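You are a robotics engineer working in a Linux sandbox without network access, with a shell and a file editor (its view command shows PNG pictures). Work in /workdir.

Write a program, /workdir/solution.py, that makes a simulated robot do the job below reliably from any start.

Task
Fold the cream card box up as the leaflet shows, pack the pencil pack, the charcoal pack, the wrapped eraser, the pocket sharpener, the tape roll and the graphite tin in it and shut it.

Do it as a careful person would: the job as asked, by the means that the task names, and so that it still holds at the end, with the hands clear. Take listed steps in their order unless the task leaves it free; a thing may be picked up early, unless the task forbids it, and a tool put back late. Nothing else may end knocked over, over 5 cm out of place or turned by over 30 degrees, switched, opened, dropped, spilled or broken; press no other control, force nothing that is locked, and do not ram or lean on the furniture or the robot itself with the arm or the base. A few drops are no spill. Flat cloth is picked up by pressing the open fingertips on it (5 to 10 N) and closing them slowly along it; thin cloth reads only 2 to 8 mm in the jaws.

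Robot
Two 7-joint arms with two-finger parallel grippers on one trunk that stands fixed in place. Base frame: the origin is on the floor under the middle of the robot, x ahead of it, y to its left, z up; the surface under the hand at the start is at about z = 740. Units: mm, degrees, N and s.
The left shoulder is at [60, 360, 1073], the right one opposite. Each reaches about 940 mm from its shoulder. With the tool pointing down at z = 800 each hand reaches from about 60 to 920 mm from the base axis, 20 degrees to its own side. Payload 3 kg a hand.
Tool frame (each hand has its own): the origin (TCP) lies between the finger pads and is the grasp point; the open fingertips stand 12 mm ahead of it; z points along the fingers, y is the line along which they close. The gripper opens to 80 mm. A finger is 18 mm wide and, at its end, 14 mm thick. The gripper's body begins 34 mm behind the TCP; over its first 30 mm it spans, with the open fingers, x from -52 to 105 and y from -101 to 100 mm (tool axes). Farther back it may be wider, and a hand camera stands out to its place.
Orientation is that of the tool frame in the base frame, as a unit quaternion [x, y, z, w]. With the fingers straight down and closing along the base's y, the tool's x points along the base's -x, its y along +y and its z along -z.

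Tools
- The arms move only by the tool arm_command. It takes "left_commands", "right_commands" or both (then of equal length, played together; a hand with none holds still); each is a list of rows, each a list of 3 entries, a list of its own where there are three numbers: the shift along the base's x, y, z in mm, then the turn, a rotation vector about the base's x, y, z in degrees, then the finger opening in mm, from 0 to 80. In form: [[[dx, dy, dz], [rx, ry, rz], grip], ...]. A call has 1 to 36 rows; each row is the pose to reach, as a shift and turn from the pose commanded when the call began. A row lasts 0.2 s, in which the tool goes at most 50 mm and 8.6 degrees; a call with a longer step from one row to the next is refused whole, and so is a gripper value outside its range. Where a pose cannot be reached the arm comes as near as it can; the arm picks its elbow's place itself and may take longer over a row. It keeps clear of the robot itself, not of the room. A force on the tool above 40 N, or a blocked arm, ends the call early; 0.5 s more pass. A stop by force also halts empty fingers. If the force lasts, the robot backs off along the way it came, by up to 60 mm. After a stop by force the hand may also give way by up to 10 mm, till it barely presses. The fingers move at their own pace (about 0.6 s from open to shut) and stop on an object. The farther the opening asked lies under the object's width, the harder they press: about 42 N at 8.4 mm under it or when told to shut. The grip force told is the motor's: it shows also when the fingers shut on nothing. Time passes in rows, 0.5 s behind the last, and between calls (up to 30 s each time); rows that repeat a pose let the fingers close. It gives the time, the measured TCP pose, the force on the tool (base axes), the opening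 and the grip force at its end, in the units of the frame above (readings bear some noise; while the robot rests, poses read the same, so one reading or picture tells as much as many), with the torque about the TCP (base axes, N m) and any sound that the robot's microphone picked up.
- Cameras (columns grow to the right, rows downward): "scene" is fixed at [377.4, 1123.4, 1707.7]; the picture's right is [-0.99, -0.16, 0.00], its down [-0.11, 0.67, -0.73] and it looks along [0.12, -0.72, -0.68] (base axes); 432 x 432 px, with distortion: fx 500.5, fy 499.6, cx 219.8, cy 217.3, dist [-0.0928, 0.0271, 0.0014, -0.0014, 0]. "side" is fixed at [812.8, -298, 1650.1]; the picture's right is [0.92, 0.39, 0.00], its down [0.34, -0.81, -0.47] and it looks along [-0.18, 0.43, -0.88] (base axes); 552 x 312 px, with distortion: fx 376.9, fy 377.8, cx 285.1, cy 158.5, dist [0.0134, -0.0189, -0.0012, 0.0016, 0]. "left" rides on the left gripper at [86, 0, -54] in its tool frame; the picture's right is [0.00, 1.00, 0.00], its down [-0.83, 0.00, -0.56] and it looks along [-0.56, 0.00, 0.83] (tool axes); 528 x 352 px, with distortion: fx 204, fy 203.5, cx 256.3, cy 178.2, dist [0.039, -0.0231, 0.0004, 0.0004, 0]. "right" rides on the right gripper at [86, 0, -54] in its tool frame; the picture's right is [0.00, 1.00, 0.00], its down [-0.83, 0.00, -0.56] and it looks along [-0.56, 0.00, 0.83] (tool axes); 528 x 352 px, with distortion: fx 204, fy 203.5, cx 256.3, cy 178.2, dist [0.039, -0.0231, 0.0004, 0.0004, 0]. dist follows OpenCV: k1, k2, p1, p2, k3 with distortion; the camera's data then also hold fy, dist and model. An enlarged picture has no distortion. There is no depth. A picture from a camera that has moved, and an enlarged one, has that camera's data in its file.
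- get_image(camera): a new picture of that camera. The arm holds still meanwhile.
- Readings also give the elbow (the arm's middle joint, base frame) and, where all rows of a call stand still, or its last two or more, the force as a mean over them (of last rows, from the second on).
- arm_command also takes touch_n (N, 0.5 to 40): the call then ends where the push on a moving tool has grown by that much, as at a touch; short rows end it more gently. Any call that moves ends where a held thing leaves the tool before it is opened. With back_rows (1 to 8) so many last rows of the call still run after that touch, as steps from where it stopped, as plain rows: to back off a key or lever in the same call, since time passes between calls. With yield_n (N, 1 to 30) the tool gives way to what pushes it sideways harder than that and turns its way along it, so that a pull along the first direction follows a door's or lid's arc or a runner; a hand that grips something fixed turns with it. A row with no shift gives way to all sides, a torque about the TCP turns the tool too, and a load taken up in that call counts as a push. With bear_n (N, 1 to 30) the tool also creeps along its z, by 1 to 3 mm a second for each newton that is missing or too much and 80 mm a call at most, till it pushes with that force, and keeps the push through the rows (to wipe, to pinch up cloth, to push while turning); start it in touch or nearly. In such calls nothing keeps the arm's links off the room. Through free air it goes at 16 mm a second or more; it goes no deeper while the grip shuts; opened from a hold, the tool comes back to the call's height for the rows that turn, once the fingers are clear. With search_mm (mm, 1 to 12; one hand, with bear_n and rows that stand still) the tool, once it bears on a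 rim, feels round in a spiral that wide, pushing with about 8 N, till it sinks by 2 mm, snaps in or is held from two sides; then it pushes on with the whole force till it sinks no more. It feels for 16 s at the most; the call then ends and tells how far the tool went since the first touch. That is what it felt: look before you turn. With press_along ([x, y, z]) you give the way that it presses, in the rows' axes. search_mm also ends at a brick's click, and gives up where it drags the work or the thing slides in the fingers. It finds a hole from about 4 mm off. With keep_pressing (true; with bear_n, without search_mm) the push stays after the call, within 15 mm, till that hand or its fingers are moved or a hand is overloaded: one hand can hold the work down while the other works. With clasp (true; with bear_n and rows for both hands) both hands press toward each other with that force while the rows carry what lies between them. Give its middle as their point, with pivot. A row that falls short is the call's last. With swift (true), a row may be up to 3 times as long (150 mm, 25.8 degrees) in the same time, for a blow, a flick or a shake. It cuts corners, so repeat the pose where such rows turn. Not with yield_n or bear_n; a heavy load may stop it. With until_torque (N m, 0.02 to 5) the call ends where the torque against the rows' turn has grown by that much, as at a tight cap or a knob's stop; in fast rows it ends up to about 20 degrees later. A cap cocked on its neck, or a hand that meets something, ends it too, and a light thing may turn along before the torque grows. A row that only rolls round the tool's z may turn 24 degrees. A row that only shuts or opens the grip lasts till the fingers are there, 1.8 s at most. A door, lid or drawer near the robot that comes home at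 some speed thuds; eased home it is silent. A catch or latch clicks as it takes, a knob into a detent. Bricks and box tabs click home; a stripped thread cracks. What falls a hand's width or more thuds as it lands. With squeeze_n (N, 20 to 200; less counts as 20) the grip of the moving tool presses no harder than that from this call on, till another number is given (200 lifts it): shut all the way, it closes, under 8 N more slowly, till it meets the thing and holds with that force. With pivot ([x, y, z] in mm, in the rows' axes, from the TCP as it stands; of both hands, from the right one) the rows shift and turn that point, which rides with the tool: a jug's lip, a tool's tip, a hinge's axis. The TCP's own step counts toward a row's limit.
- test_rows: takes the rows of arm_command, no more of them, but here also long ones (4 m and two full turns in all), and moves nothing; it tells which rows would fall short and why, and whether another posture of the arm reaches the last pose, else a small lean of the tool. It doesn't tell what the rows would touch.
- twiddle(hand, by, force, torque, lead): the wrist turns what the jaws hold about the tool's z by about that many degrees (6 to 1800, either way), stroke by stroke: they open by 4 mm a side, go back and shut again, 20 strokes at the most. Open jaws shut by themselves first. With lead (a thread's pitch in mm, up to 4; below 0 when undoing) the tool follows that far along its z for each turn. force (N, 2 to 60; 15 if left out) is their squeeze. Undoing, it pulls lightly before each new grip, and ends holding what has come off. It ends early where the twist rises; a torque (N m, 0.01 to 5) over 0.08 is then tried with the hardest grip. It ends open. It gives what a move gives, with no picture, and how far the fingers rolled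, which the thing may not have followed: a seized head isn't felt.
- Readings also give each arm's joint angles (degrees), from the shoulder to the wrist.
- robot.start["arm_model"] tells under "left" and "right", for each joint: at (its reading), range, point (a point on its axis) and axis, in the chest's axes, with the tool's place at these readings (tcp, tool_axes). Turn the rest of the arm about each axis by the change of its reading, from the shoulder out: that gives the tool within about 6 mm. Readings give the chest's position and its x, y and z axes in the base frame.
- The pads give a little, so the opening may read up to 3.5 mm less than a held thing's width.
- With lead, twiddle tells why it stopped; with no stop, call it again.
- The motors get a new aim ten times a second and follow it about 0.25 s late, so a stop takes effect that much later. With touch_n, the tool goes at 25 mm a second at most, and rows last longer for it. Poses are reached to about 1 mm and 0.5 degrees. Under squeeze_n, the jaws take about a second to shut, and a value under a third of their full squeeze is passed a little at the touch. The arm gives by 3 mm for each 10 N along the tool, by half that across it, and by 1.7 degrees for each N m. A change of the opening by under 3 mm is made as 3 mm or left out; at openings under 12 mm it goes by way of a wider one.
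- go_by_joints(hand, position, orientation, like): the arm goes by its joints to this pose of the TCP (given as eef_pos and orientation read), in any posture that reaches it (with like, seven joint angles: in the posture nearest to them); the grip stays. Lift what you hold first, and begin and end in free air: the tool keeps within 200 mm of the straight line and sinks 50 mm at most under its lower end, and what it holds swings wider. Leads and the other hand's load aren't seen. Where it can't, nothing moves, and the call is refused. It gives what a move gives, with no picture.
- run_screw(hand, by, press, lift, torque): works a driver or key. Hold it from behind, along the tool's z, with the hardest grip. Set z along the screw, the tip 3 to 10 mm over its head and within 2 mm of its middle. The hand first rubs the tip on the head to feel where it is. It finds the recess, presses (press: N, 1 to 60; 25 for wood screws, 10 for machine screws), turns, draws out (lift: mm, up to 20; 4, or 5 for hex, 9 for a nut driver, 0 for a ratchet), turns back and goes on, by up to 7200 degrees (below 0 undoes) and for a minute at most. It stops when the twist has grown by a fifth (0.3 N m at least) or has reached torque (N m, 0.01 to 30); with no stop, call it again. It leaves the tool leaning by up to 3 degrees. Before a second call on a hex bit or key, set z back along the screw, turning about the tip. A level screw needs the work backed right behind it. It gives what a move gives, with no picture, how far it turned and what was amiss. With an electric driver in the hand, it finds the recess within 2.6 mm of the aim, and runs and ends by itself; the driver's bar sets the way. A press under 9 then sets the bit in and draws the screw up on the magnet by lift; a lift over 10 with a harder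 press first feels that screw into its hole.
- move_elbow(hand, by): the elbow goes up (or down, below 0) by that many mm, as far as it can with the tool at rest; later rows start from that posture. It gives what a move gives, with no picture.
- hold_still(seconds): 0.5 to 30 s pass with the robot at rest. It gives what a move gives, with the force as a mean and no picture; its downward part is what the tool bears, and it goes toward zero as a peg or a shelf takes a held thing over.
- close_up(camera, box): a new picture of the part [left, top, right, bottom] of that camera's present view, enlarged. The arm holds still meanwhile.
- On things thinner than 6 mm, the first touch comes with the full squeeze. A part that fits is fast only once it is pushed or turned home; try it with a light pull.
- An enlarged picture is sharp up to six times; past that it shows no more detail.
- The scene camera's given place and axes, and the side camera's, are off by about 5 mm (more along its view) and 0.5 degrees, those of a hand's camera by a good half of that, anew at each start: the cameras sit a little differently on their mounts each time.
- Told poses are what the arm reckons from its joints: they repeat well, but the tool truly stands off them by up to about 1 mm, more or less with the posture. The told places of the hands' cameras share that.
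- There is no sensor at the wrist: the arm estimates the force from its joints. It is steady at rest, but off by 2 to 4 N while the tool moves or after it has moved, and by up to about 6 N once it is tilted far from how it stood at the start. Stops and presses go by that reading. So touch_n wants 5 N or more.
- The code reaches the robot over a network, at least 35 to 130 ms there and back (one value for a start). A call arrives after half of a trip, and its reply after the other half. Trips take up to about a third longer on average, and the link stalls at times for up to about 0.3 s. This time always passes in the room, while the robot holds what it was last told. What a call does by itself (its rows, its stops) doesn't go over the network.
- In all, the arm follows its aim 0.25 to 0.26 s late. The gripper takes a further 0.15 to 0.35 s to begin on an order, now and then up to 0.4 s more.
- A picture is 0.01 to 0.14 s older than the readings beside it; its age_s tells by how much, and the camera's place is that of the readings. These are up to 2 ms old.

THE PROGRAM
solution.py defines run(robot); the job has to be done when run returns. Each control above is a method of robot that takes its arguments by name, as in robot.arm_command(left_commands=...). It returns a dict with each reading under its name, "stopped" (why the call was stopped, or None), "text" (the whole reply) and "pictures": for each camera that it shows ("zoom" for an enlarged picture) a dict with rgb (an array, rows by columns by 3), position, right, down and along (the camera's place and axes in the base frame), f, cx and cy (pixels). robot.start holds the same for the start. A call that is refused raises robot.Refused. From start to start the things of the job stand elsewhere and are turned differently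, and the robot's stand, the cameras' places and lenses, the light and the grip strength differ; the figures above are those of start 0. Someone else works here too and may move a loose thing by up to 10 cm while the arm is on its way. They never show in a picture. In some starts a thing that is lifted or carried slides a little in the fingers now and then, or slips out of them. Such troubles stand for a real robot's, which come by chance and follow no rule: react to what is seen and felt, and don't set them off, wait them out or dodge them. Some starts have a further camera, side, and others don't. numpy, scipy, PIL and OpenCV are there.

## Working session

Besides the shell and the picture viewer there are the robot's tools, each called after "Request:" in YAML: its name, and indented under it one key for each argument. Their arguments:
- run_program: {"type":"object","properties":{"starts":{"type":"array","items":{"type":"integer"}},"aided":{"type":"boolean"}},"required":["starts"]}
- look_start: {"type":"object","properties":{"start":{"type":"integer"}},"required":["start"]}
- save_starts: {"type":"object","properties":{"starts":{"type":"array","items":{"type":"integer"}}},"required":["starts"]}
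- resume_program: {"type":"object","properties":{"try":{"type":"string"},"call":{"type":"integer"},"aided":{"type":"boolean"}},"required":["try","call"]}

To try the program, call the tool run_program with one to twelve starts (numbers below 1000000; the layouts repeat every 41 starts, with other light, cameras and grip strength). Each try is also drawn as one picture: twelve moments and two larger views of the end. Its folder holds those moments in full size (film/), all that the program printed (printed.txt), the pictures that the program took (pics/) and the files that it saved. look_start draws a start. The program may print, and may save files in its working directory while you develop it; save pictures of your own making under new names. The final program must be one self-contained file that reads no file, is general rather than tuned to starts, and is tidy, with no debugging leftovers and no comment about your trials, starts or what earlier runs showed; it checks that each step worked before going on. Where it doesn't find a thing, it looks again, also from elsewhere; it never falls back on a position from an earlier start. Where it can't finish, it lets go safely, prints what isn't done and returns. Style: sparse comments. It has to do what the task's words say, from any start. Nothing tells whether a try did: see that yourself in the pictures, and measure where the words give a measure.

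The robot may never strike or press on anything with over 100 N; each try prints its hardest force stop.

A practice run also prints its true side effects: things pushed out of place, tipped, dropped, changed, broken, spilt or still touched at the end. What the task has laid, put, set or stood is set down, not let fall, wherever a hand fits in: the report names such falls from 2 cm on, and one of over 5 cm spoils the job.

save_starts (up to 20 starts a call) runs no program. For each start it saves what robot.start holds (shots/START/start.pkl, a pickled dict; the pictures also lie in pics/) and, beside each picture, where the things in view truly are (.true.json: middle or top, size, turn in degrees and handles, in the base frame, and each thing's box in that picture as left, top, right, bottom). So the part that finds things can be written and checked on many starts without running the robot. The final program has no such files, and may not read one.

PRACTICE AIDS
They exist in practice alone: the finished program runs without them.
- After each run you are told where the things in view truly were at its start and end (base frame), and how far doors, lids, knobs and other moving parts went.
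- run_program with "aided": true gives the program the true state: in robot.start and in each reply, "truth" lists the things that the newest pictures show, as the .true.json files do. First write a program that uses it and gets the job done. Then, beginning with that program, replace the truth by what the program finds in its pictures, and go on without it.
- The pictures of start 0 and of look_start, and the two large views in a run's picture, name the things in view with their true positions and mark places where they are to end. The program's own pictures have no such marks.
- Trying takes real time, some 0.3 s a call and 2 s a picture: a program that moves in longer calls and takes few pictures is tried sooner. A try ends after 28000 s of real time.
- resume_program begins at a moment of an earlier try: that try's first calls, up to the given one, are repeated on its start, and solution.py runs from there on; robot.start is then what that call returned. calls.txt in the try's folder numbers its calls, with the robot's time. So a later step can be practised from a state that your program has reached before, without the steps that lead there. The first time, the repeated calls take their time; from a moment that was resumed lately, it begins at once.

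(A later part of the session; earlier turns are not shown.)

```bash
cd /workdir; cat prog/e_paths.py prog/f_job.py; cat prog/dev.py prog/build.py build.py dev.py 2>/dev/null
```

```text
# ---------------------------------------------------------------- hand paths, in the box frame

# Fingertip tracks that follow a panel's face as it folds: (distance from the middle, height[, opening]).
SIDE_PUSH = [(166, 4), (152.7, 4), (150.9, 8.4), (148.4, 12.8), (145.5, 17), (142.5, 20.8), (139, 24.1),
             (134.9, 26.3), (130.6, 28), (125.9, 29), (116.9, 29), (110.3, 29), (103.8, 29), (97.3, 32.5),
             (92.6, 30.4), (88.3, 27.6), (85.4, 25.2)]
SIDE_CREASE = [(83.7, 23.6), (81.2, 20.7), (79.3, 18.1), (78, 16), (77.4, 14.8), (77.4, 14.8)]
FRONT_RAISE = [(220, 15), (205.7, 28), (201.8, 37.1), (195.9, 45.7), (189.1, 53.6), (182.3, 60.8), (174.1, 67.2),
               (165.2, 72.8), (155.9, 77.4), (146.1, 81), (136, 83.7), (125.7, 85.3), (115.3, 85.8), (104.9, 85.3)]
FRONT_ROLL = [(99.9, 84.2, 42), (94.2, 81.8, 42), (88.7, 78.3, 42), (83.9, 73.9, 42), (79.8, 68.7, 42),
              (71.7, 64.7, 42), (63.8, 58.5, 42), (56.9, 50, 42), (56.3, 42.7, 42), (56.9, 35.6, 42),
              (58.7, 29.3, 42), (61.3, 24, 40), (63.3, 19.4, 35), (65.6, 15.7, 29), (68.4, 12.9, 23), (70.5, 11, 16)]
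LID_PUSH = [(254, 90), (224.1, 99.9), (201.6, 123.5), (177.3, 141.3), (145.2, 155.7), (113.3, 161.9), (96.1, 129.2),
            (82.6, 105.1), (72.6, 91.7), (62.2, 93.8), (50.1, 98.4), (40.3, 97.2), (33.7, 91), (28.3, 83.7), (25, 77.2)]


class Edge:
    """A flat panel's free edge, which the rubber pad of an open finger lifts by friction."""

    def __init__(self, hinge, outward, length, yaw):
        self.hinge, self.outward, self.length = vec(*hinge, 0), vec(*outward, 0), length
        self.tilt = turn(np.cross((0, 0, 2.5), self.outward))
        self.rotation = self.tilt @ tool(yaw)

    def pad(self, radius, z, rotation=None):
        point = self.hinge + self.outward * radius + (0, 0, z) - self.tilt @ self.outward * 40
        return point, self.rotation if rotation is None else rotation, 80

    def path(self):
        return [self.pad(self.length + 8, 2), self.pad(self.length / 2, self.length)]


def side_edge(m):
    return Edge((m * 101.5, 0), (m, 0), 47, 270)


FRONT_EDGE = Edge((0, -76.5), (0, -1), 98, 0)


def side_paths(m, worker, other_up):
    out = 90 - 90 * m
    push = [(vec(m * x, 0, z), tool(out, 20), 0) for x, z in [(175, 75)] + SIDE_PUSH + SIDE_CREASE]
    holds = [[(vec(-55 * m, y, CARD), tool(180 - out, lean) @ rx(roll), 0 if roll else 60)]
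             for lean in ((10, 15) if other_up else (10, 22)) for y, roll in ((0, 0), (0, 22), (0, -22))]
    return {worker: [a + b for a in either_way(side_edge(m).path()) for b in either_way(push)], OTHER[worker]: holds}


def ear_pose(m, e, angle, opening):
    return vec(m * (101.5 - 46 * sin(angle)), e * (73.2 + 46 * cos(angle)), 27.8), tool(e * (m * angle - 90)), opening


def ear_paths(m, e):
    worker = 'left' if e > 0 else 'right'
    return {worker: either_way([ear_pose(m, e, a, 40) for a in (-30, 15, 60, 105, 155)]),
            OTHER[worker]: either_way([(vec(35 * m, -150 if e > 0 else 200, CARD), tool(180), 80)])}


def front_paths():
    roll = [(vec(28, -y, z), tool(0), g) for y, z, g in [(*p, 42) for p in [(220, 110)] + FRONT_RAISE] + FRONT_ROLL]
    return {'right': [FRONT_EDGE.path() + roll], 'left': [[(vec(-34, 85, 4.8), rx(3) @ tool(180), 80)]]}


def front_grip(opening, tilt=0):
    """Astride the rolled front wall; tilt rocks the box about its front edge."""
    edge = vec(0, -77.8, 0)
    return edge + rx(tilt) @ (0, 4.5, 25), rx(tilt) @ tool(0), opening


def scoop(angle):
    """Shut fingers under the flat lid, which with the back wall stands at this angle."""
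    rotation = tool(270, -45)
    return vec(0, 76.5 + 229 * cos(angle), 229 * sin(angle)) + rotation @ (-9, 0, 15), rotation, 0


def lid_paths():
    return {'right': either_way([front_grip(30)]),
            'left': [[shifted(scoop(7), y=25)] + [scoop(a) for a in range(9, 98, 8)]]}


def flap_pose(folds, opening, distance=8):
    return on_panel(folds, 'flap', vec(0, 266.8 + distance, MID), rx(-90) @ tool(0), opening)


def flap_path(folds):
    """Onto the flap and round its crease, with the lid lowered so that the wrist keeps in reach."""
    back, flap = folds['back wall'], folds.get('flap', 0)
    return [flap_pose(folds, 60, 70), flap_pose(folds, 60)] + [
        flap_pose({**folds, 'back wall': back + (24 - back) * min(1, 2 * u), 'flap': flap + (100 - flap) * u}, 0)
        for u in np.linspace(0, 1, 17)[1:]]


def wing_pose(folds, m, angle, opening, radius=19, lift=0):
    name = SIDE[m] + ' wing'
    z, x = vec(-m * cos(15), -sin(15), 0), vec(m * sin(15), -cos(15), 0)
    return on_panel({**folds, name: angle}, name, vec(m * (96.8 + radius), 234, MID + lift),
                    np.c_[x, np.cross(z, x), z], opening)


def wing_paths(folds):
    """One wing after the other, while the other hand holds the lid."""
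    paths = {}
    for hand, m in zip(HANDS, (-1, 1)):
        fold = [wing_pose(folds, m, a, 0) for a in (12, 45, 80, 108, 60, 30)] + [wing_pose(folds, m, 0, 46, -28)]
        paths[hand] = [[wing_pose(folds, m, 20, 70, 90)] + fold[:1] * (7 if m < 0 else 0) + fold]
    return paths


def fingertip(y, z, lean=50):
    """The upper corner of the open fingertips at (y, z), the hand in front of the box."""
    rotation = tool(90, -lean)
    return vec(0, y, z) - rotation @ (9, 0, 0), rotation, 50


def claw(angle, y=0, z=0):
    """One finger behind the back wall, the other on the lid, which is shut by this angle."""
    lean = np.degrees(np.arccos((1.3 * cos(angle) - 6.9 * sin(angle) - 1.3) / 70)) - angle
    return vec(0, 77.8 + y - 35 * cos(lean), 41.5 + z + 35 * sin(lean)), rx(-lean) @ tool(0), 70


def push_paths():
    return {'left': [[(vec(0, y, z), tool(270, -65), 0) for y, z in LID_PUSH]],
            'right': [[fingertip(-93, 46, 62), fingertip(-78.3, 46, 62)]]}


def tuck_paths():
    return {'left': either_way([claw(50, 70, 60), claw(50), claw(67), claw(90)]),
            'right': [[fingertip(-110, 90), fingertip(-90, 93), fingertip(-56, 84), fingertip(-57, 66)]]}


# ---------------------------------------------------------------- the job

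class Job(Rig):
    def from_base(self, point, rotation, opening=80):
        return self.box.local(point), self.box.axes.T @ rotation, opening

    def views(self, poses):
        self.move(poses, speed=45, wait=1)
        return [self.view(hand) for hand in poses]

    def survey(self):
        views = []
        for lean in (0, -30):
            views += self.views({hand: self.from_base((560, y, 1070), tool(180, lean))
                                 for hand, y in zip(HANDS, (280, -170))})
        self.box = search_box(self.box.at((550, 120, 0)), views, 264, np.arange(-180, 180, 5.))
        log('found', belief(), support(self.box, views), truth())  #D
        x, y, _ = self.box.world((0, 50, 0))
        for yaw, lean in ((35, -35), (-70, -10)):
            views += self.views({hand: self.from_base((min(x, 600), y + 170 * k, 940), tool(180 + k * yaw, lean))
                                 for hand, k in zip(HANDS, (1, -1))})
        self.box = refine(self.box, views, trims=self.trims)
        log('calibrated', belief(), support(self.box, views), truth(), self.trims)  #D

    def steps(self):
        return [('look round', self.survey)]

    def persist(self, step):
        step()
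"""build.py final | dev [last=N] [run=061_start3 call=57] [keep=1]"""
import sys,glob,pickle,base64,re
a=dict(x.split('=') for x in sys.argv[2:])
src=''.join(open(f).read() for f in sorted(glob.glob('/workdir/prog/[a-z]_*.py'))).rstrip()+'\n'
if sys.argv[1]=='final':
    src=''.join(l for l in src.splitlines(True) if not l.rstrip().endswith('#D'))
else:
    st=''
    if 'run' in a:
        d=glob.glob(f"/workdir/runs/{a['run']}*")[0]; S=pickle.load(open(d+'/states.pkl','rb'))
        st=base64.b64encode(S[int(a['call'])]).decode()
    src+=f"\n\nSTATE={st!r}\nLAST={a.get('last',99)}\nKEEP={a.get('keep',0)}\n"+open('/workdir/dev.py').read()
open('/workdir/solution.py','w').write(src)
compile(src,'solution.py','exec'); print(len(src.splitlines()),'lines')


# ================================================================ development harness
import pickle, base64, json, time, zlib, traceback
np.set_printoptions(precision=1, suppress=True, linewidth=220)
LOG = open('log.txt', 'w')
REP = open('replies.txt', 'w')
SHORT = {'right side': 'Rs', 'left side': 'Ls', 'right front ear': 'RF', 'left front ear': 'LF', 'right back ear': 'RB',
         'left back ear': 'LB', 'front wall': 'fw', 'wall top': 'wt', 'inner wall': 'iw', 'back wall': 'bw', 'lid': 'lid',
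         'left lid wing': 'Lw', 'right lid wing': 'Rw', 'lid flap': 'flap', 'left wing': 'Lw', 'right wing': 'Rw', 'flap': 'flap',
         'left tab': 'Lt', 'right tab': 'Rt'}
DEV = dict(n=0, T={}, fresh=[], views=[], states={}, t=0, job=None, t0=time.time())


def log(*a):
    print(f"{DEV['n']:3d} {DEV['t']:5.0f}", *a, file=LOG, flush=True)


def note(r):
    print(json.dumps({'n': DEV['n'], **{k: v for k, v in r.items() if k not in ('pictures', 'arm_model')}}, default=str), file=REP, flush=True)
    DEV['t'] = r.get('time_s', DEV['t'])
    DEV['fresh'] = r.get('truth') or []
    DEV['T'].update({t['name']: t for t in DEV['fresh']})


class Proxy:
    def __init__(self, robot):
        self._r, self.start, self.Refused = robot, dict(robot.start), robot.Refused
        note(robot.start)

    def __getattr__(self, name):
        def call(**k):
            r = getattr(self._r, name)(**k)
            DEV['n'] += 1
            note(r)
            extra = [l for l in r['text'].split('\n') if l and not l.startswith(('time_s', 'left_', 'right_', 'chest', 'left joints', 'right joints', 'stops so far'))]
            if extra and name != 'get_image':
                log('   >>', name, ' | '.join(extra)[:300])
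            DEV['picture'] = r.get('pictures')
            return r
        return call


def truth():
    job, t = DEV['job'], DEV['T'].get('cream card box')
    if not t:
        return ''
    c = job.box.local(vec(*t['centre']))
    return (f"box{c[:2]}{wrap(t['yaw'] - job.box.place[2]):.1f}/{t['tilt']} "
            + ' '.join(f"{SHORT[x['name'][15:]]}={x['now']:.1f}" for x in DEV['fresh'] if abs(x.get('now', 0)) > .3))


def st(tag=''):
    j = DEV['job']
    log(f"{tag:9s} L{j.tip('left')}{j.force('left')}{j.width('left'):.0f} R{j.tip('right')}{j.force('right')}{j.width('right'):.0f}", truth())


def belief():
    b = DEV['job'].box
    return f"{b.place} " + ' '.join(f'{SHORT[k]}={v:.0f}' for k, v in b.folds.items() if abs(v) > .3)


_view = Rig.view


def _dev_view(self, hand):
    v = _view(self, hand)
    position, r = self.tcp(hand)
    p = dict(DEV['picture'][hand])
    p['rgb'] = cv2.imencode('.png', p['rgb'])[1].tobytes() if KEEP else None
    DEV['views'].append(dict(n=DEV['n'], picture=p, hand=hand, tip=position + r @ TIP, rotation=r, opening=self.width(hand),
                             trim=self.trims[hand].copy(), place=self.box.place, folds=dict(self.box.folds), truth=dict(DEV['T']),
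                             tcp={h: self.tcp(h) for h in HANDS}))
    return v


Rig.view = _dev_view


def checkpoint(job, index):
    DEV['states'][DEV['n']] = zlib.compress(pickle.dumps((index, DEV['n'], DEV['T'], {k: freeze(v) for k, v in job.__dict__.items() if k != 'robot'})))
    pickle.dump(DEV['states'], open('states.pkl', 'wb'))
    pickle.dump(DEV['views'], open('views.pkl', 'wb'))


def freeze(v):
    if type(v).__module__ == Box.__module__ and hasattr(v, '__dict__'):
        return ('OBJ', type(v).__name__, freeze(v.__dict__))
    if type(v) is dict:
        return {k: freeze(x) for k, x in v.items() if k not in ('pictures', 'arm_model')}
    if type(v) is list:
        return [freeze(x) for x in v]
    return v


def thaw(v):
    if type(v) is tuple and len(v) == 3 and isinstance(v[0], str) and v[0] == 'OBJ':
        o = object.__new__(globals()[v[1]])
        o.__dict__.update(thaw(v[2]))
        return o
    if type(v) is dict:
        return {k: thaw(x) for k, x in v.items()}
    if type(v) is list:
        return [thaw(x) for x in v]
    return v


def run(robot):
    robot, first = Proxy(robot), 0
    if STATE:
        first, DEV['n'], DEV['T'], state = pickle.loads(zlib.decompress(base64.b64decode(STATE)))
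        job = object.__new__(Job)
        job.__dict__.update(thaw(state), robot=robot)
    else:
        job = Job(robot)
    DEV['job'] = job
    try:
        for index, (what, step) in enumerate(job.steps()):
            if index < first or index >= LAST:
                continue
            checkpoint(job, index)
            log('=====', index, what, f"(real {time.time() - DEV['t0']:.0f} cpu {time.process_time():.0f})")
            job.persist(step)
        checkpoint(job, index + 1)
        log('===== END', belief(), '|', truth(), f"(real {time.time() - DEV['t0']:.0f})")
    except Trouble as trouble:
        log('GAVE UP', trouble)
        print('not done:', what, trouble)
    except Exception:
        log(traceback.format_exc())
        print('CRASH', traceback.format_exc()[-300:])
    pickle.dump(DEV['views'], open('views.pkl', 'wb'))
```

```bash
cd /workdir; cat exp/steps.py
```

```text
HAND={-1:'left',1:'right'}; SN={-1:'L',1:'R'}
FPTS={1:Hull(FING[0].v,0.7).s,-1:Hull(FING[1].v,0.7).s}
def meet(ang,panel,p,d,R,g,f,push=0):
    """slide the hand from p along d till finger f touches the panel"""
    M,t=panel_T(ang)[panel]; d=V(*d)/np.linalg.norm(d)
    q=(R.apply(FPTS[f]+V(0,f*g/2,0))+p-t)@M; e=d@M
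    s=((0 if e[2]>0 else TH)-q[:,2])/e[2]; hit=q[:,:2]+s[:,None]*e[:2]
    eq=ConvexHull(np.array(PAN[panel][3])).equations
    ok=(hit@eq[:,:2].T+eq[:,2]).max(1)<0
    return V(*p)+d*(s[ok].min()+push)
def spot(ang,panel,x,y,z=0):
    M,t=panel_T(ang)[panel]; return M@V(x,y,z)+t
def mv(b,m,work=None,hold_=None,**kw):
    return b.move(**{HAND[m]:work,HAND[-m]:hold_},**kw)

def press(b,h,p,R,g,force,push=(0,0)):
    """set the fingertips on the card at p and press"""
    b.move(**{h:(V(*p)+V(0,0,14),R,g)},hold=2); f0=b.F(h)
    q=V(*p)+V(0,0,2.6-force/3.5)
    for i in range(3):
        b.move(**{h:(q,)},v=4,hold=2); f=b.F(h)-f0+V(*push,0)
        if abs(f[2]-force)<3 and np.hypot(*f[:2])<3: break
        q=q+V(f[0]/4,f[1]/4,(f[2]-force)/2.5)
    b.st('press')
def lift(b,h,hinge,u,L,Rg,pre,top,t=2.5,need=5):
    """hinge: point on the hinge, u: outward unit vector"""
    tilt=Rot.from_rotvec(np.cross(V(0,0,1),u)*t,degrees=True); R=tilt*Rg
    P=lambda r,z:(V(*hinge)+u*r+V(0,0,z)-tilt.apply(u*40),R,80)
    b.move(**{h:P(L+8,12)},hold=2); f0=b.F(h)
    b.move(**{h:[P(L+6,2),P(L+3,-1)]},v=4,hold=2); b.st('table')
    r=L-pre/3.2
    for i in range(3):
        b.move(**{h:P(r,-1)},v=2,hold=2); f=(b.F(h)-f0)@u; b.st('pre')
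        if f>pre-1.5: break
        r-=(pre-f)/2.5
    b.move(**{h:[P((r-k/7)*cos(top*k/10),-1+(r+1)*sin(top*k/10)) for k in range(1,11)]},v=4,hold=8); b.st('lifted')
    ok=(b.F(h)-f0)@u>need
    b.move(**{h:[P(L*cos(top/2)+2,L*sin(top)*.75),P(L+8,L*sin(top)*.7),P(L+10,L*sin(top)+30)]},v=10); b.st('rel')
    return ok
def side(b,m):
    out=90-90*m; S=SN[m]+'s'; w,h=HAND[m],HAND[-m]
    mv(b,m,((m*120,0,150),tool(270),80),((-55*m,0,150),tool(180-out,10),60)); b.pic(w)
    press(b,h,(-55*m,0,1.5),tool(180-out,10),60,30,(7*m,0))
    for i in range(3):
        if lift(b,w,(m*101.5,0,0),V(m,0,0),47,tool(270),15+2*i,46): break
    mv(b,m,[((m*175,0,70),tool(out),0),((m*170,0,30),tool(out,20))])
    R=tool(out,20); Z=lambda a: max(4,min(47*sin(a)-np.interp(a,(45,70),(10,14)),29))
    Q=lambda a,push:(meet({S:a},S,V(m*200,0,Z(a)),(-m,0,0),R,0,1,push),R,0)
    mv(b,m,((m*166,0,4),R,0),v=8,hold=1)
    def O(a,push):
        ang={S:a}; n=panel_T(ang)[S][0][:,2]
        return (meet(ang,S,spot(ang,S,m*138,0)+R.apply(V(-9,0,0))*-1-25*n,n,R,0,1,push),R,0)
    mv(b,m,[Q(a,np.interp(a,(17,40),(0,1.5))) for a in range(17,105,6)]+[O(a,1.5) for a in (110,118,126,132)],v=5,hold=1); b.st('over')
    f0=b.F(w)
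    for a in (138,144,149,153,TOP,TOP):
        lag=b.local(w,True)[0]-b.local(w)[0]
        mv(b,m,(O(a,0)[0]+lag,),v=3,hold=1); b.st(f'o{a}')
        if np.linalg.norm(b.F(w))>30: break
    mv(b,m,(None,),hold=20); b.st('held')
    mv(b,m,[O(a,-1) for a in (145,130,115,105)]+[Q(a,-1) for a in (95,85,72)]+[((m*140,0,70),)],v=8); b.st('rel')
    mv(b,m,((m*140,0,150),tool(270),80),((-55*m,0,150),))
TOP=155
def ear(b,m,e,top=152,hold=15,r=46,sa=90,a0=-30):
    """e=-1 front, +1 back"""
    S=SN[m]+'s'; E=SN[m]+('F' if e<0 else 'B'); h,o=HAND[-e],HAND[e]; fl=0
    def Q(a,g,up=0,sa=sa):
        M,t=panel_T({S:sa,E:a})[E]
        return (M@V(m*(128+up),e*(73.2+r),HZ)+t,Rot.from_matrix(M)*Ry(90*m)*tool(-90*e+180*fl),g)
    H=((35*m,200 if e<0 else -150,0.3),tool(180),80)
    k=stage(b,**{h:both([Q(a0,40,100)]+[Q(a,40) for a in (a0,30,90,top)]),o:both([up(H),H])}); fl=k[h]
    press(b,o,H[0],H[1]*Rz(180*k[o]),80,22)
    b.move(**{h:Q(a0,40,0)},v=20)
    b.move(**{h:Q(a0,0,0)},hold=3); b.st('grip')
    b.move(**{h:[Q(a,0) for a in np.linspace(a0,top,24)[1:]]},w=8.5,hold=hold); b.st(f'{E}{top}')
    b.move(**{h:[Q(a,0) for a in (135,120,105,88)]},w=8.5,hold=1); b.st('back')
    b.move(**{h:Q(88,30)},hold=3); b.move(**{h:Q(88,30,100),o:(V(*H[0])+V(0,0,120),)},v=20); b.st('rel')

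def wall_pose(m,g,up=0,sa=90,y=0,yaw=270):
    M,t=panel_T({SN[m]+'s':sa})[SN[m]+'s']
    return (M@V(m*(128+up),y,HZ)+t,Rot.from_matrix(M)*Ry(90*m)*tool(yaw),g)
def ears(b,m,**kw):
    out=90-90*m; h=HAND[-m]
    mv(b,m,((m*135,0,150),tool(270),80),wall_pose(-m,50,100)); b.pic(HAND[m]); b.q()
    b.move(**{h:wall_pose(-m,50)},v=20); b.move(**{h:wall_pose(-m,0)},hold=3); b.st('held')
    for e in (1,-1):
        if e<0: mv(b,m,((m*135,0,130),tool(out),40)); b.q()
        ear(b,m,e,**kw)
    mv(b,m,((m*135,0,150),tool(out)),wall_pose(-m,50),hold=2); b.move(**{h:wall_pose(-m,50,100)},v=25); b.st('ears'); b.q()

def front_path(x=28,g=42):
    R=tool(0); out=[]
    for a in range(12,91,6):
        ang={'fw':a,'wt':7,'iw':7}; z=max(4,spot(ang,'iw',0,-174.5)[2]-13)
        out.append((ang,(meet(ang,'iw',V(x,-260,z),(0,1,0),R,g,-1,1),R,g)))
    for th in range(20,161,10):
        wt=min(th-min(11,th/3),97); ang={'fw':90,'wt':wt,'iw':th-wt}; n=panel_T(ang)['iw'][0][:,2]
        corner=spot(ang,'iw',x,-130.3-np.interp(th,(60,120),(31,37)))
        if th>100: g=min(g,round(corner[1]+79+np.interp(th,(110,150),(4,0))))
        k=np.interp(th,(60,90),(14,0))
        p=meet(ang,'iw',corner-V(0,g/2+k,0)-25*n,n,R,g,-1,1)
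        out.append((ang,(p,R,g)))
    return out
HOLDF=((-34,85,5),Rx(3)*tool(180),80)
def front(b,X=28):
    stage(b,left=[[up(HOLDF,140),HOLDF]],right=[[((0,-150,150),tool(0),80),((0,-135,0),tool(0),80)]+[q for a,q in front_path(X)[::6]]]); b.pic('right')
    press(b,'left',(-34,85,2.8),HOLDF[1],80,28,(0,-6))
    for i in range(4):
        if lift(b,'right',(0,-76.5,0),V(0,-1,0),98,tool(0),12,60,need=2.5): break
    P=front_path(X)[1:]
    b.move(right=[((X,-220,110),tool(0),42),((X,-220,15),)],v=25,hold=1); b.st('low'); b.q()
    b.move(right=[q for a,q in P[:10]],v=8,hold=1); b.st('72'); P=P[10:]
    for i in range(0,len(P),2):
        b.move(right=[q for a,q in P[i:i+2]],v=5,hold=1); a=P[i:i+2][-1][0]; b.st(f"{a['fw']}/{a['wt']*2:.0f}")
    b.move(right=((X,-73.2,21),None,14),v=3,hold=3); b.st('14')
    b.move(right=(None,None,0),hold=5); b.st('shut'); log(b.last['right_grip_width'])
    b.move(right=(None,None,40),hold=3); b.st('open')
    b.move(right=((X,-73,150),),left=((-34,85,150),),v=25); b.st('up')

def slide(b,h,x,y,yaw,v=20,w=5):
    """carry the gripped box to a new pose in the base frame"""
    p,R=b.local(h,True); y0=b.R.as_euler('zyx',degrees=True)[0]; d=b.R.inv().apply(V(x,y,740)-b.o); n=int(abs(yaw-y0)/5)+1
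    b.move(**{h:[(d*k/n+Rz((yaw-y0)*k/n).apply(p),Rz((yaw-y0)*k/n)*R) for k in range(1,n+1)]},v=v,w=w,hold=1)
    b.o=V(x,y,740); b.R=Rz(yaw); b.st('slid'); b.q()

GOODS=[('pencil pack',28,17,(0,45,0),0),('charcoal pack',26,17,(0,45,17),0),('wrapped eraser',46,16,(-38,-40,0),90),
       ('pocket sharpener',40,20,(38,-38,0),90),('tape roll',46,18,(-38,2,0),90),('graphite tin',40,19,(38,4,0),90)]
def pack(b):
    for name,w,hh,(x,y,z),ax in GOODS:
        t=b.T[name]; p=b.R.inv().apply(V(*t['centre'][:2],745+6)-b.o); yaw=t['yaw']-b.R.as_euler('zyx',degrees=True)[0]+ax
        opts=[]
        for f in (0,180):
            for e in (0,180):
                A=(p,tool(yaw+f),w+14); B=(V(x,y,z+2.6+6),tool(ax+e),0); d=(ax+e-yaw-f+180)%360-180
                opts.append([up(A,80),A,up(A,80),((p+B[0])/2+V(0,0,80),tool(yaw+f+d/2),0),up(B,75-z),B])
        P=opts[stage(b,right=opts)['right']]
        b.move(right=P[1],v=20,hold=1); b.move(right=(None,None,0),hold=5,squeeze_n=20); b.st('grip'); log(name,b.last['right_grip_width'])
        b.move(right=[(q[0],q[1]) for q in P[2:5]],v=30,hold=1); b.st('over')
        b.move(right=[up(P[5],10)],v=20); b.move(right=[up(P[5],-.5)],v=4,hold=1); b.st('down')
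        b.move(right=(None,None,w+6),hold=3); b.move(right=(P[4][0],),v=20); b.pic('right')
        log('   at',b.R.inv().apply(V(*b.T[name]['centre'])-b.o),b.T[name]['yaw'])

def front_hold(t=0,g=0,z=25,x=0,yaw=0):
    e=V(0,-77.8,0); return (e+Rx(t).apply(V(x,-73.3,z)-e),Rx(t)*tool(yaw),g)
def scoop(a,lean=45,r=229,k=15):
    R=tool(270,-lean); E=V(0,76.5+r*cos(a),r*sin(a))
    return (E+R.apply(V(-9,0,k)),R,0)
def flap_pose(bw,lid,f,g,d=8,yaw=0):
    M,t=panel_T({'bw':bw,'lid':lid,'flap':f})['flap']
    return (M@V(0,266.8+d,HZ)+t,Rot.from_matrix(M)*Rx(-90)*tool(yaw),g)
def raise_lid(b):
    S=[scoop(a) for a in range(9,98,8)]; s0=(scoop(7)[0]+V(0,25,0),S[0][1],0)
    k=stage(b,right=both([front_hold(0,30,130),front_hold(0,30)]),left=[[up(s0,100),s0]+S]); y=180*k['right']
    b.move(right=front_hold(0,30,yaw=y),left=s0,v=20); b.move(right=front_hold(0,0,yaw=y),hold=4,squeeze_n=200); b.st('pinch')
    b.move(right=front_hold(9,yaw=y),w=2,hold=2); b.st('tilt'); b.pic('left')
    b.move(left=[scoop(7),scoop(12),scoop(20)],v=8,hold=1); b.st('under')
    b.move(right=front_hold(0,yaw=y),w=2,hold=1); b.st('level')
    for a in (41,65,89,97):
        b.move(left=[scoop(x) for x in (a-16,a-8,a)][-(1 if a>90 else 3):],v=15,hold=1); b.st(f'a{a}')
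    b.move(left=(None,),hold=15); b.pic('scene')
    b.move(left=[scoop(a) for a in range(89,36,-8)],v=20,hold=2); b.st('rest'); b.q()
def crease_flap(b,top=100):
    path=lambda y:[flap_pose(bw,lid,0,60,70,y),flap_pose(bw,lid,0,60,8,y),flap_pose(24,lid,50,0,8,y),flap_pose(24,lid,top,0,8,y)]
    p=b.local('left',True)[0]; b.move(left=[(p+V(0,25,-10),),(p+V(0,60,30),)],hold=3); b.pic('left'); b.st('free'); bw,lid=lid_state(b)
    y=180*stage(b,left=[path(0),path(180)])['left']
    b.move(left=flap_pose(bw,lid,0,60,8,y),v=15); b.move(left=(None,None,0),hold=4); b.st('pinch')
    for u in (.25,.5,.75,1):
        b.move(left=[flap_pose(bw+(24-bw)*min(1,2*w),lid,top*w,0,8,y) for w in np.linspace(u-.25,u,5)[1:]],v=15,w=7,hold=1); b.st(f'f{top*u}'); lid_state(b); log(b.last['left_grip_width'],b.last['left_torque'])
    b.move(left=(None,),hold=15); b.q()
    b.move(left=[flap_pose(24+(bw-24)*w,lid,top*(1-.41*w),0,8,y) for w in np.linspace(0,1,8)[1:]],v=15,w=7,hold=1); b.st('back')
    b.move(left=(None,None,50),hold=3); b.move(left=flap_pose(bw,lid,top*.59,50,80,y),v=20); b.pic('left'); b.st('rel'); lid_state(b)

def lid_state(b):
    """true back wall and lid angles"""
    if 'lid' not in b.now:
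        bw,lid=b.mem.get('lid',(38,0)); b.mem['lid']=(b.now.get('bw',bw),lid); log('     lid state (old)',b.mem['lid']); return b.mem['lid']
    c=b.R.inv().apply(V(*b.T['cream card box lid']['centre'])-b.o); lid=b.T['cream card box lid']['now']
    A=np.arange(-10,100,.2); bw=A[np.argmin([np.linalg.norm((spot({'bw':a,'lid':lid},'lid',0,195.2,HZ)-c)[1:]) for a in A])]
    log('     lid state',round(bw,1),lid); b.mem['lid']=(bw,lid); return bw,lid
def wing_pose(m,bw,lid,a,g,r=19,n=0,y=234,tilt=15):
    S=SN[m]+'w'; M,t=panel_T({'bw':bw,'lid':lid,S:a})[S]
    z=V(-m*cos(tilt),-sin(tilt),0); x=-V(-m*sin(tilt),cos(tilt),0)
    return (M@V(m*(96.8+r),y,HZ+n)+t,Rot.from_matrix(M@np.c_[x,np.cross(z,x),z]),g)
def wings(b,top=108):
    bw,lid=lid_state(b)
    P=lambda m,*a,**k: wing_pose(m,bw,lid,*a,**k)
    both_=lambda *a,**k: {HAND[m]:P(m,*a,**k) for m in (1,-1)}
    stage(b,**{HAND[m]:[[P(m,20,70,90)]+[P(m,a,0) for a in (12,45,80,top)]+[P(m,0,0,-22)]] for m in (1,-1)}); b.q()
    b.pic('left'); b.pic('right')
    b.move(**both_(12,70),v=15); b.move(left=(None,None,0),right=(None,None,0),hold=4); b.st('pinch')
    for m in (1,-1):
        b.move(**{HAND[m]:[P(m,a,0) for a in np.linspace(12,top,13)[1:]]},w=8.5,hold=15); b.st('top'); b.q()
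        b.move(**{HAND[m]:[P(m,a,0) for a in np.linspace(top,45 if m>0 else 60,9)[1:]]},w=8.5,hold=1); b.st('back')
    b.move(right=[P(1,a,0) for a in (52,60)],w=8.5)
    b.move(left=(None,None,40),right=(None,None,40),hold=3)
    b.move(**both_(60,40,65),v=15); b.st('free'); b.pic('left'); b.pic('right')
def fork(b,g=0):
    bw,lid=lid_state(b)
    both_=lambda *a,**k: {HAND[m]:wing_pose(m,bw,lid,*a,**k) for m in (1,-1)}
    b.move(**both_(30,44,65),v=20); b.move(**both_(0,44,35,n=4),v=20,hold=1); b.st('side'); b.pic('left')
    b.move(**both_(0,44,-5,n=4),v=5,hold=1); b.st('d5'); lid_state(b)
    b.move(**both_(0,26,-5,n=13),v=3,hold=3); b.st('26')
    b.move(**both_(0,26,-22,n=13),v=4,hold=1); b.st('d22')
    b.move(**both_(0,14,-22,n=13),hold=4,squeeze_n=20); b.st('14')
    b.move(**both_(0,g,-22,n=13),hold=18); b.st('shut'); log(b.last['left_grip_width'],b.last['right_grip_width']); b.pic('left')
    b.move(**both_(0,26,-22,n=13),hold=3); b.move(**both_(0,26,40,n=13),v=10); b.pic('left'); b.pic('right'); b.st('out'); lid_state(b); b.pic('scene')
def shut(b,h,g,hold=4,**kw):
    b.strict=False
    for i in range(3):
        c=b.cmd[h]
        if not b.move(**{h:(None,None,g)},hold=hold,**kw)['stopped']: break
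    b.strict=True
def wings2(b,top=108):
    bw,lid=lid_state(b)
    P=lambda m,*a,**k: wing_pose(m,bw,lid,*a,**k)
    for m in (1,-1):
        h=HAND[m]
        b.move(**{h:[P(m,a,0) for a in np.linspace(12,top,13)[1:]]},w=8.5,hold=8); b.st('top'); b.q()
        b.move(**{h:[P(m,a,0) for a in np.linspace(top,60,7)[1:]]},w=8.5,hold=1)
        b.move(**{h:(None,None,46)},hold=3)
        b.move(**{h:[P(m,60,46,60),P(m,30,46,60),P(m,0,46,40,n=4)]},v=15,hold=1); b.st('side'); b.pic(h)
        b.move(**{h:P(m,0,46,-12,n=4)},v=5,hold=1); b.st('d12')
        b.strict=False; b.move(**{h:P(m,0,26,-12,n=11)},v=3,hold=3); b.strict=True; b.st('26')
        b.move(**{h:P(m,0,26,-28,n=11)},v=4,hold=1); b.st('d28')
        shut(b,h,16); b.st('16'); b.move(**{h:P(m,0,16,-28,n=5)},v=3); b.st('n5')
        shut(b,h,0,hold=10); b.st('shut'); log(b.last[h+'_grip_width']); b.pic(h); lid_state(b)
    b.move(left=(None,None,30),right=(None,None,30),hold=3); b.st('open')
    b.move(**{HAND[m]:[P(m,0,30,-15,n=10),P(m,0,30,45,n=10)] for m in (1,-1)},v=8); b.pic('left'); b.pic('right'); b.st('out'); lid_state(b); b.pic('scene')
def pusher(bw,lid,r,lean=65,g=0,push=0):
    """left fingertips on the lid's outer face, r from its hinge"""
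    ang={'bw':bw,'lid':lid}; R=tool(270,-lean); n=panel_T(ang)['lid'][0][:,2]
    c=R.apply(V(9,0,0))*np.clip((180-lean-bw-lid)/10,-1,1)
    return (meet(ang,'lid',spot(ang,'lid',0,123.6+r)-c-40*n,n,R,g,1,push),R,g)
def tucker(th,f,r,lean=32,g=50,push=0):
    ang={'bw':90,'lid':th,'flap':f}; R=tool(90,-lean); n=panel_T(ang)['flap'][0][:,2]
    return (spot(ang,'flap',0,266.8+r)+push*n-R.apply(V(9,0,0)),R,g)
def stopper(d=0,lean=62,g=50,z=46):
    R=tool(90,-lean); return (V(0,-77.8-d,z)-R.apply(V(9,0,0)),R,g)
def settle(b,n=2,tol=.7,lim=12,**P):
    """correct for the arm's give"""
    for i in range(n):
        e={h:q[0]-b.local(h)[0] for h,q in P.items()}
        if max(np.linalg.norm(x) for x in e.values())<tol: break
        b.move(**{h:(b.local(h,True)[0]+e[h],) for h in P},v=3,hold=2)
def to_B(b,x=520,y=200,yaw=-15):
    b.move(left=up(b.local('left',True),150),right=up(b.local('right',True),150))
    b.joints('left',V(450,520,1000),tool(180))
    k=stage(b,right=[[front_hold(0,30,150),front_hold(0,30)]]); b.pic('right'); b.frame()
    b.move(right=front_hold(0,30),v=20); b.move(right=(None,None,0),hold=4,squeeze_n=200); b.st('pinch')
    slide(b,'right',x,y,yaw)
    b.move(right=(None,None,30),hold=3); b.move(right=up(b.local('right',True),100),v=30); b.pic('right'); b.frame()
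def close(b,r=52):
    bw=37
    P=[pusher(*a) for a in ((bw,0,132),(46,2,131),(55,3,130),(65,5,128),(75,6,125),(80,6,90),(86,6,65),(90,10,r),(90,20,r),(90,30,r),(90,40,r),(90,50,r),(90,60,r),(90,68,r))]
    p0=(P[0][0]+V(0,30,-10),*P[0][1:])
    stage(b,left=[[up(p0,100),p0]+P[::3]],right=[[up(stopper(15),80),stopper(),tucker(68,104,25)]]); b.q(); b.pic('scene')
    b.move(left=p0,right=stopper(15),v=20); b.move(left=P[0],right=stopper(0.5),v=8,hold=1); b.st('touch'); b.pic('right')
    for i,j in ((1,5),(5,8),(8,10),(10,12),(12,14)):
        b.move(left=P[i:j],v=10 if j<11 else 4,hold=1); b.st(f'p{j}')
    settle(b,left=P[-1]); b.pic('right'); b.st('68')
    t0=tucker(68,56,30)
    b.move(right=[stopper(30),(t0[0]+V(0,-22,-5),*t0[1:]),(t0[0]+V(0,-8,8),)],v=12); b.st('away'); b.pic('right')
    b.move(right=t0,v=5,hold=1); b.st('t56')
    for f,rr,k in ((70,29,2),(85,28,4),(104,25,7)):
        b.move(right=tucker(68,f,rr,push=k),v=3,hold=2); b.st(f't{f}')
    b.pic('right')
    for th,f,rr in ((73,104,23),(78,100,19)):
        b.move(left=pusher(90,th,r,push=5),right=tucker(th,f,rr,push=7),v=3,hold=2); b.st(f'd{th}')
    b.move(right=(b.local('right',True)[0]+V(0,-25,10),),v=5,hold=1); b.st('off'); b.pic('right')
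    top=lambda z:(V(0,-50,z),tool(90,-25),50)
    b.move(right=[up(b.local('right',True),35),top(100),top(84)],v=12); b.move(right=top(50),v=3,hold=8); b.st('press')
    b.move(right=top(150),left=up(b.local('left',True),100),v=15); b.pic('right'); b.st('free')
    b.r.hold_still(seconds=20); b.n+=1; b.pic('right'); b.pic('scene'); b.st('later')
def claw(th,yaw=0,d=(0,0),g=70,x=0):
    n=V(cos(th),sin(th)); lam=np.degrees(np.arccos((V(1.3,-6.9)@n-1.3)/g))-th
    return (V(x,77.8+d[0]-g/2*cos(lam),41.5+d[1]+g/2*sin(lam)),Rx(-lam)*tool(yaw),g)
def corner(y,z,lean=50,g=50):
    R=tool(90,-lean); return (V(0,y,z)-R.apply(V(9,0,0)),R,g)
def close2(b):
    p=b.local('left',True)[0]
    b.move(left=[(p+V(0,30,12),),(p+V(0,80,40),)],v=12,hold=1); b.st('rel'); lid_state(b)
    y=180*stage(b,left=[[claw(50,y,(70,60)),claw(50,y),claw(90,y)] for y in (0,180)])['left']; b.q(); b.pic('left'); b.st('staged')
    b.move(left=[claw(50,y,(40,15)),claw(50,y,(15,0)),claw(50,y,(0,0))],v=8,hold=1); b.st('c50')
    b.move(left=[claw(a,y,(-1,0)) for a in (56,62,67)],v=4,w=3,hold=2); b.st('c67'); b.pic('right')
    b.move(right=[stopper(30),corner(-105,90),corner(-90,93)],v=12); b.st('away')
    for yy,z in ((-83,92),(-74,88),(-65,85),(-56,84)):
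        b.move(right=corner(yy,z),v=3,hold=2); b.st(f't{yy}')
    b.pic('right')
    for th,z in ((73,75),(79,66)):
        b.move(left=claw(th,y,(-1,0)),right=corner(-57,z),v=3,w=2,hold=2); b.st(f'd{th}')
    b.move(right=corner(-90,70),v=5,hold=1); b.st('off'); b.pic('right')
    b.move(left=[claw(a,y,(-1,0)) for a in (85,91,95)],v=3,w=2,hold=2); b.st('c95')
    b.move(left=[claw(90,y,(10,10)),claw(90,y,(90,100))],v=15,hold=3); b.st('left up')
    top=lambda z:(V(0,-55,z),tool(90,-50),50)
    b.move(right=[corner(-90,90),top(80)],v=12); b.move(right=top(52),v=3,hold=8); b.st('press')
    b.move(right=top(150),v=15); b.pic('right'); b.st('free')
    b.r.hold_still(seconds=20); b.n+=1; b.pic('right'); b.pic('scene'); b.st('later')
```

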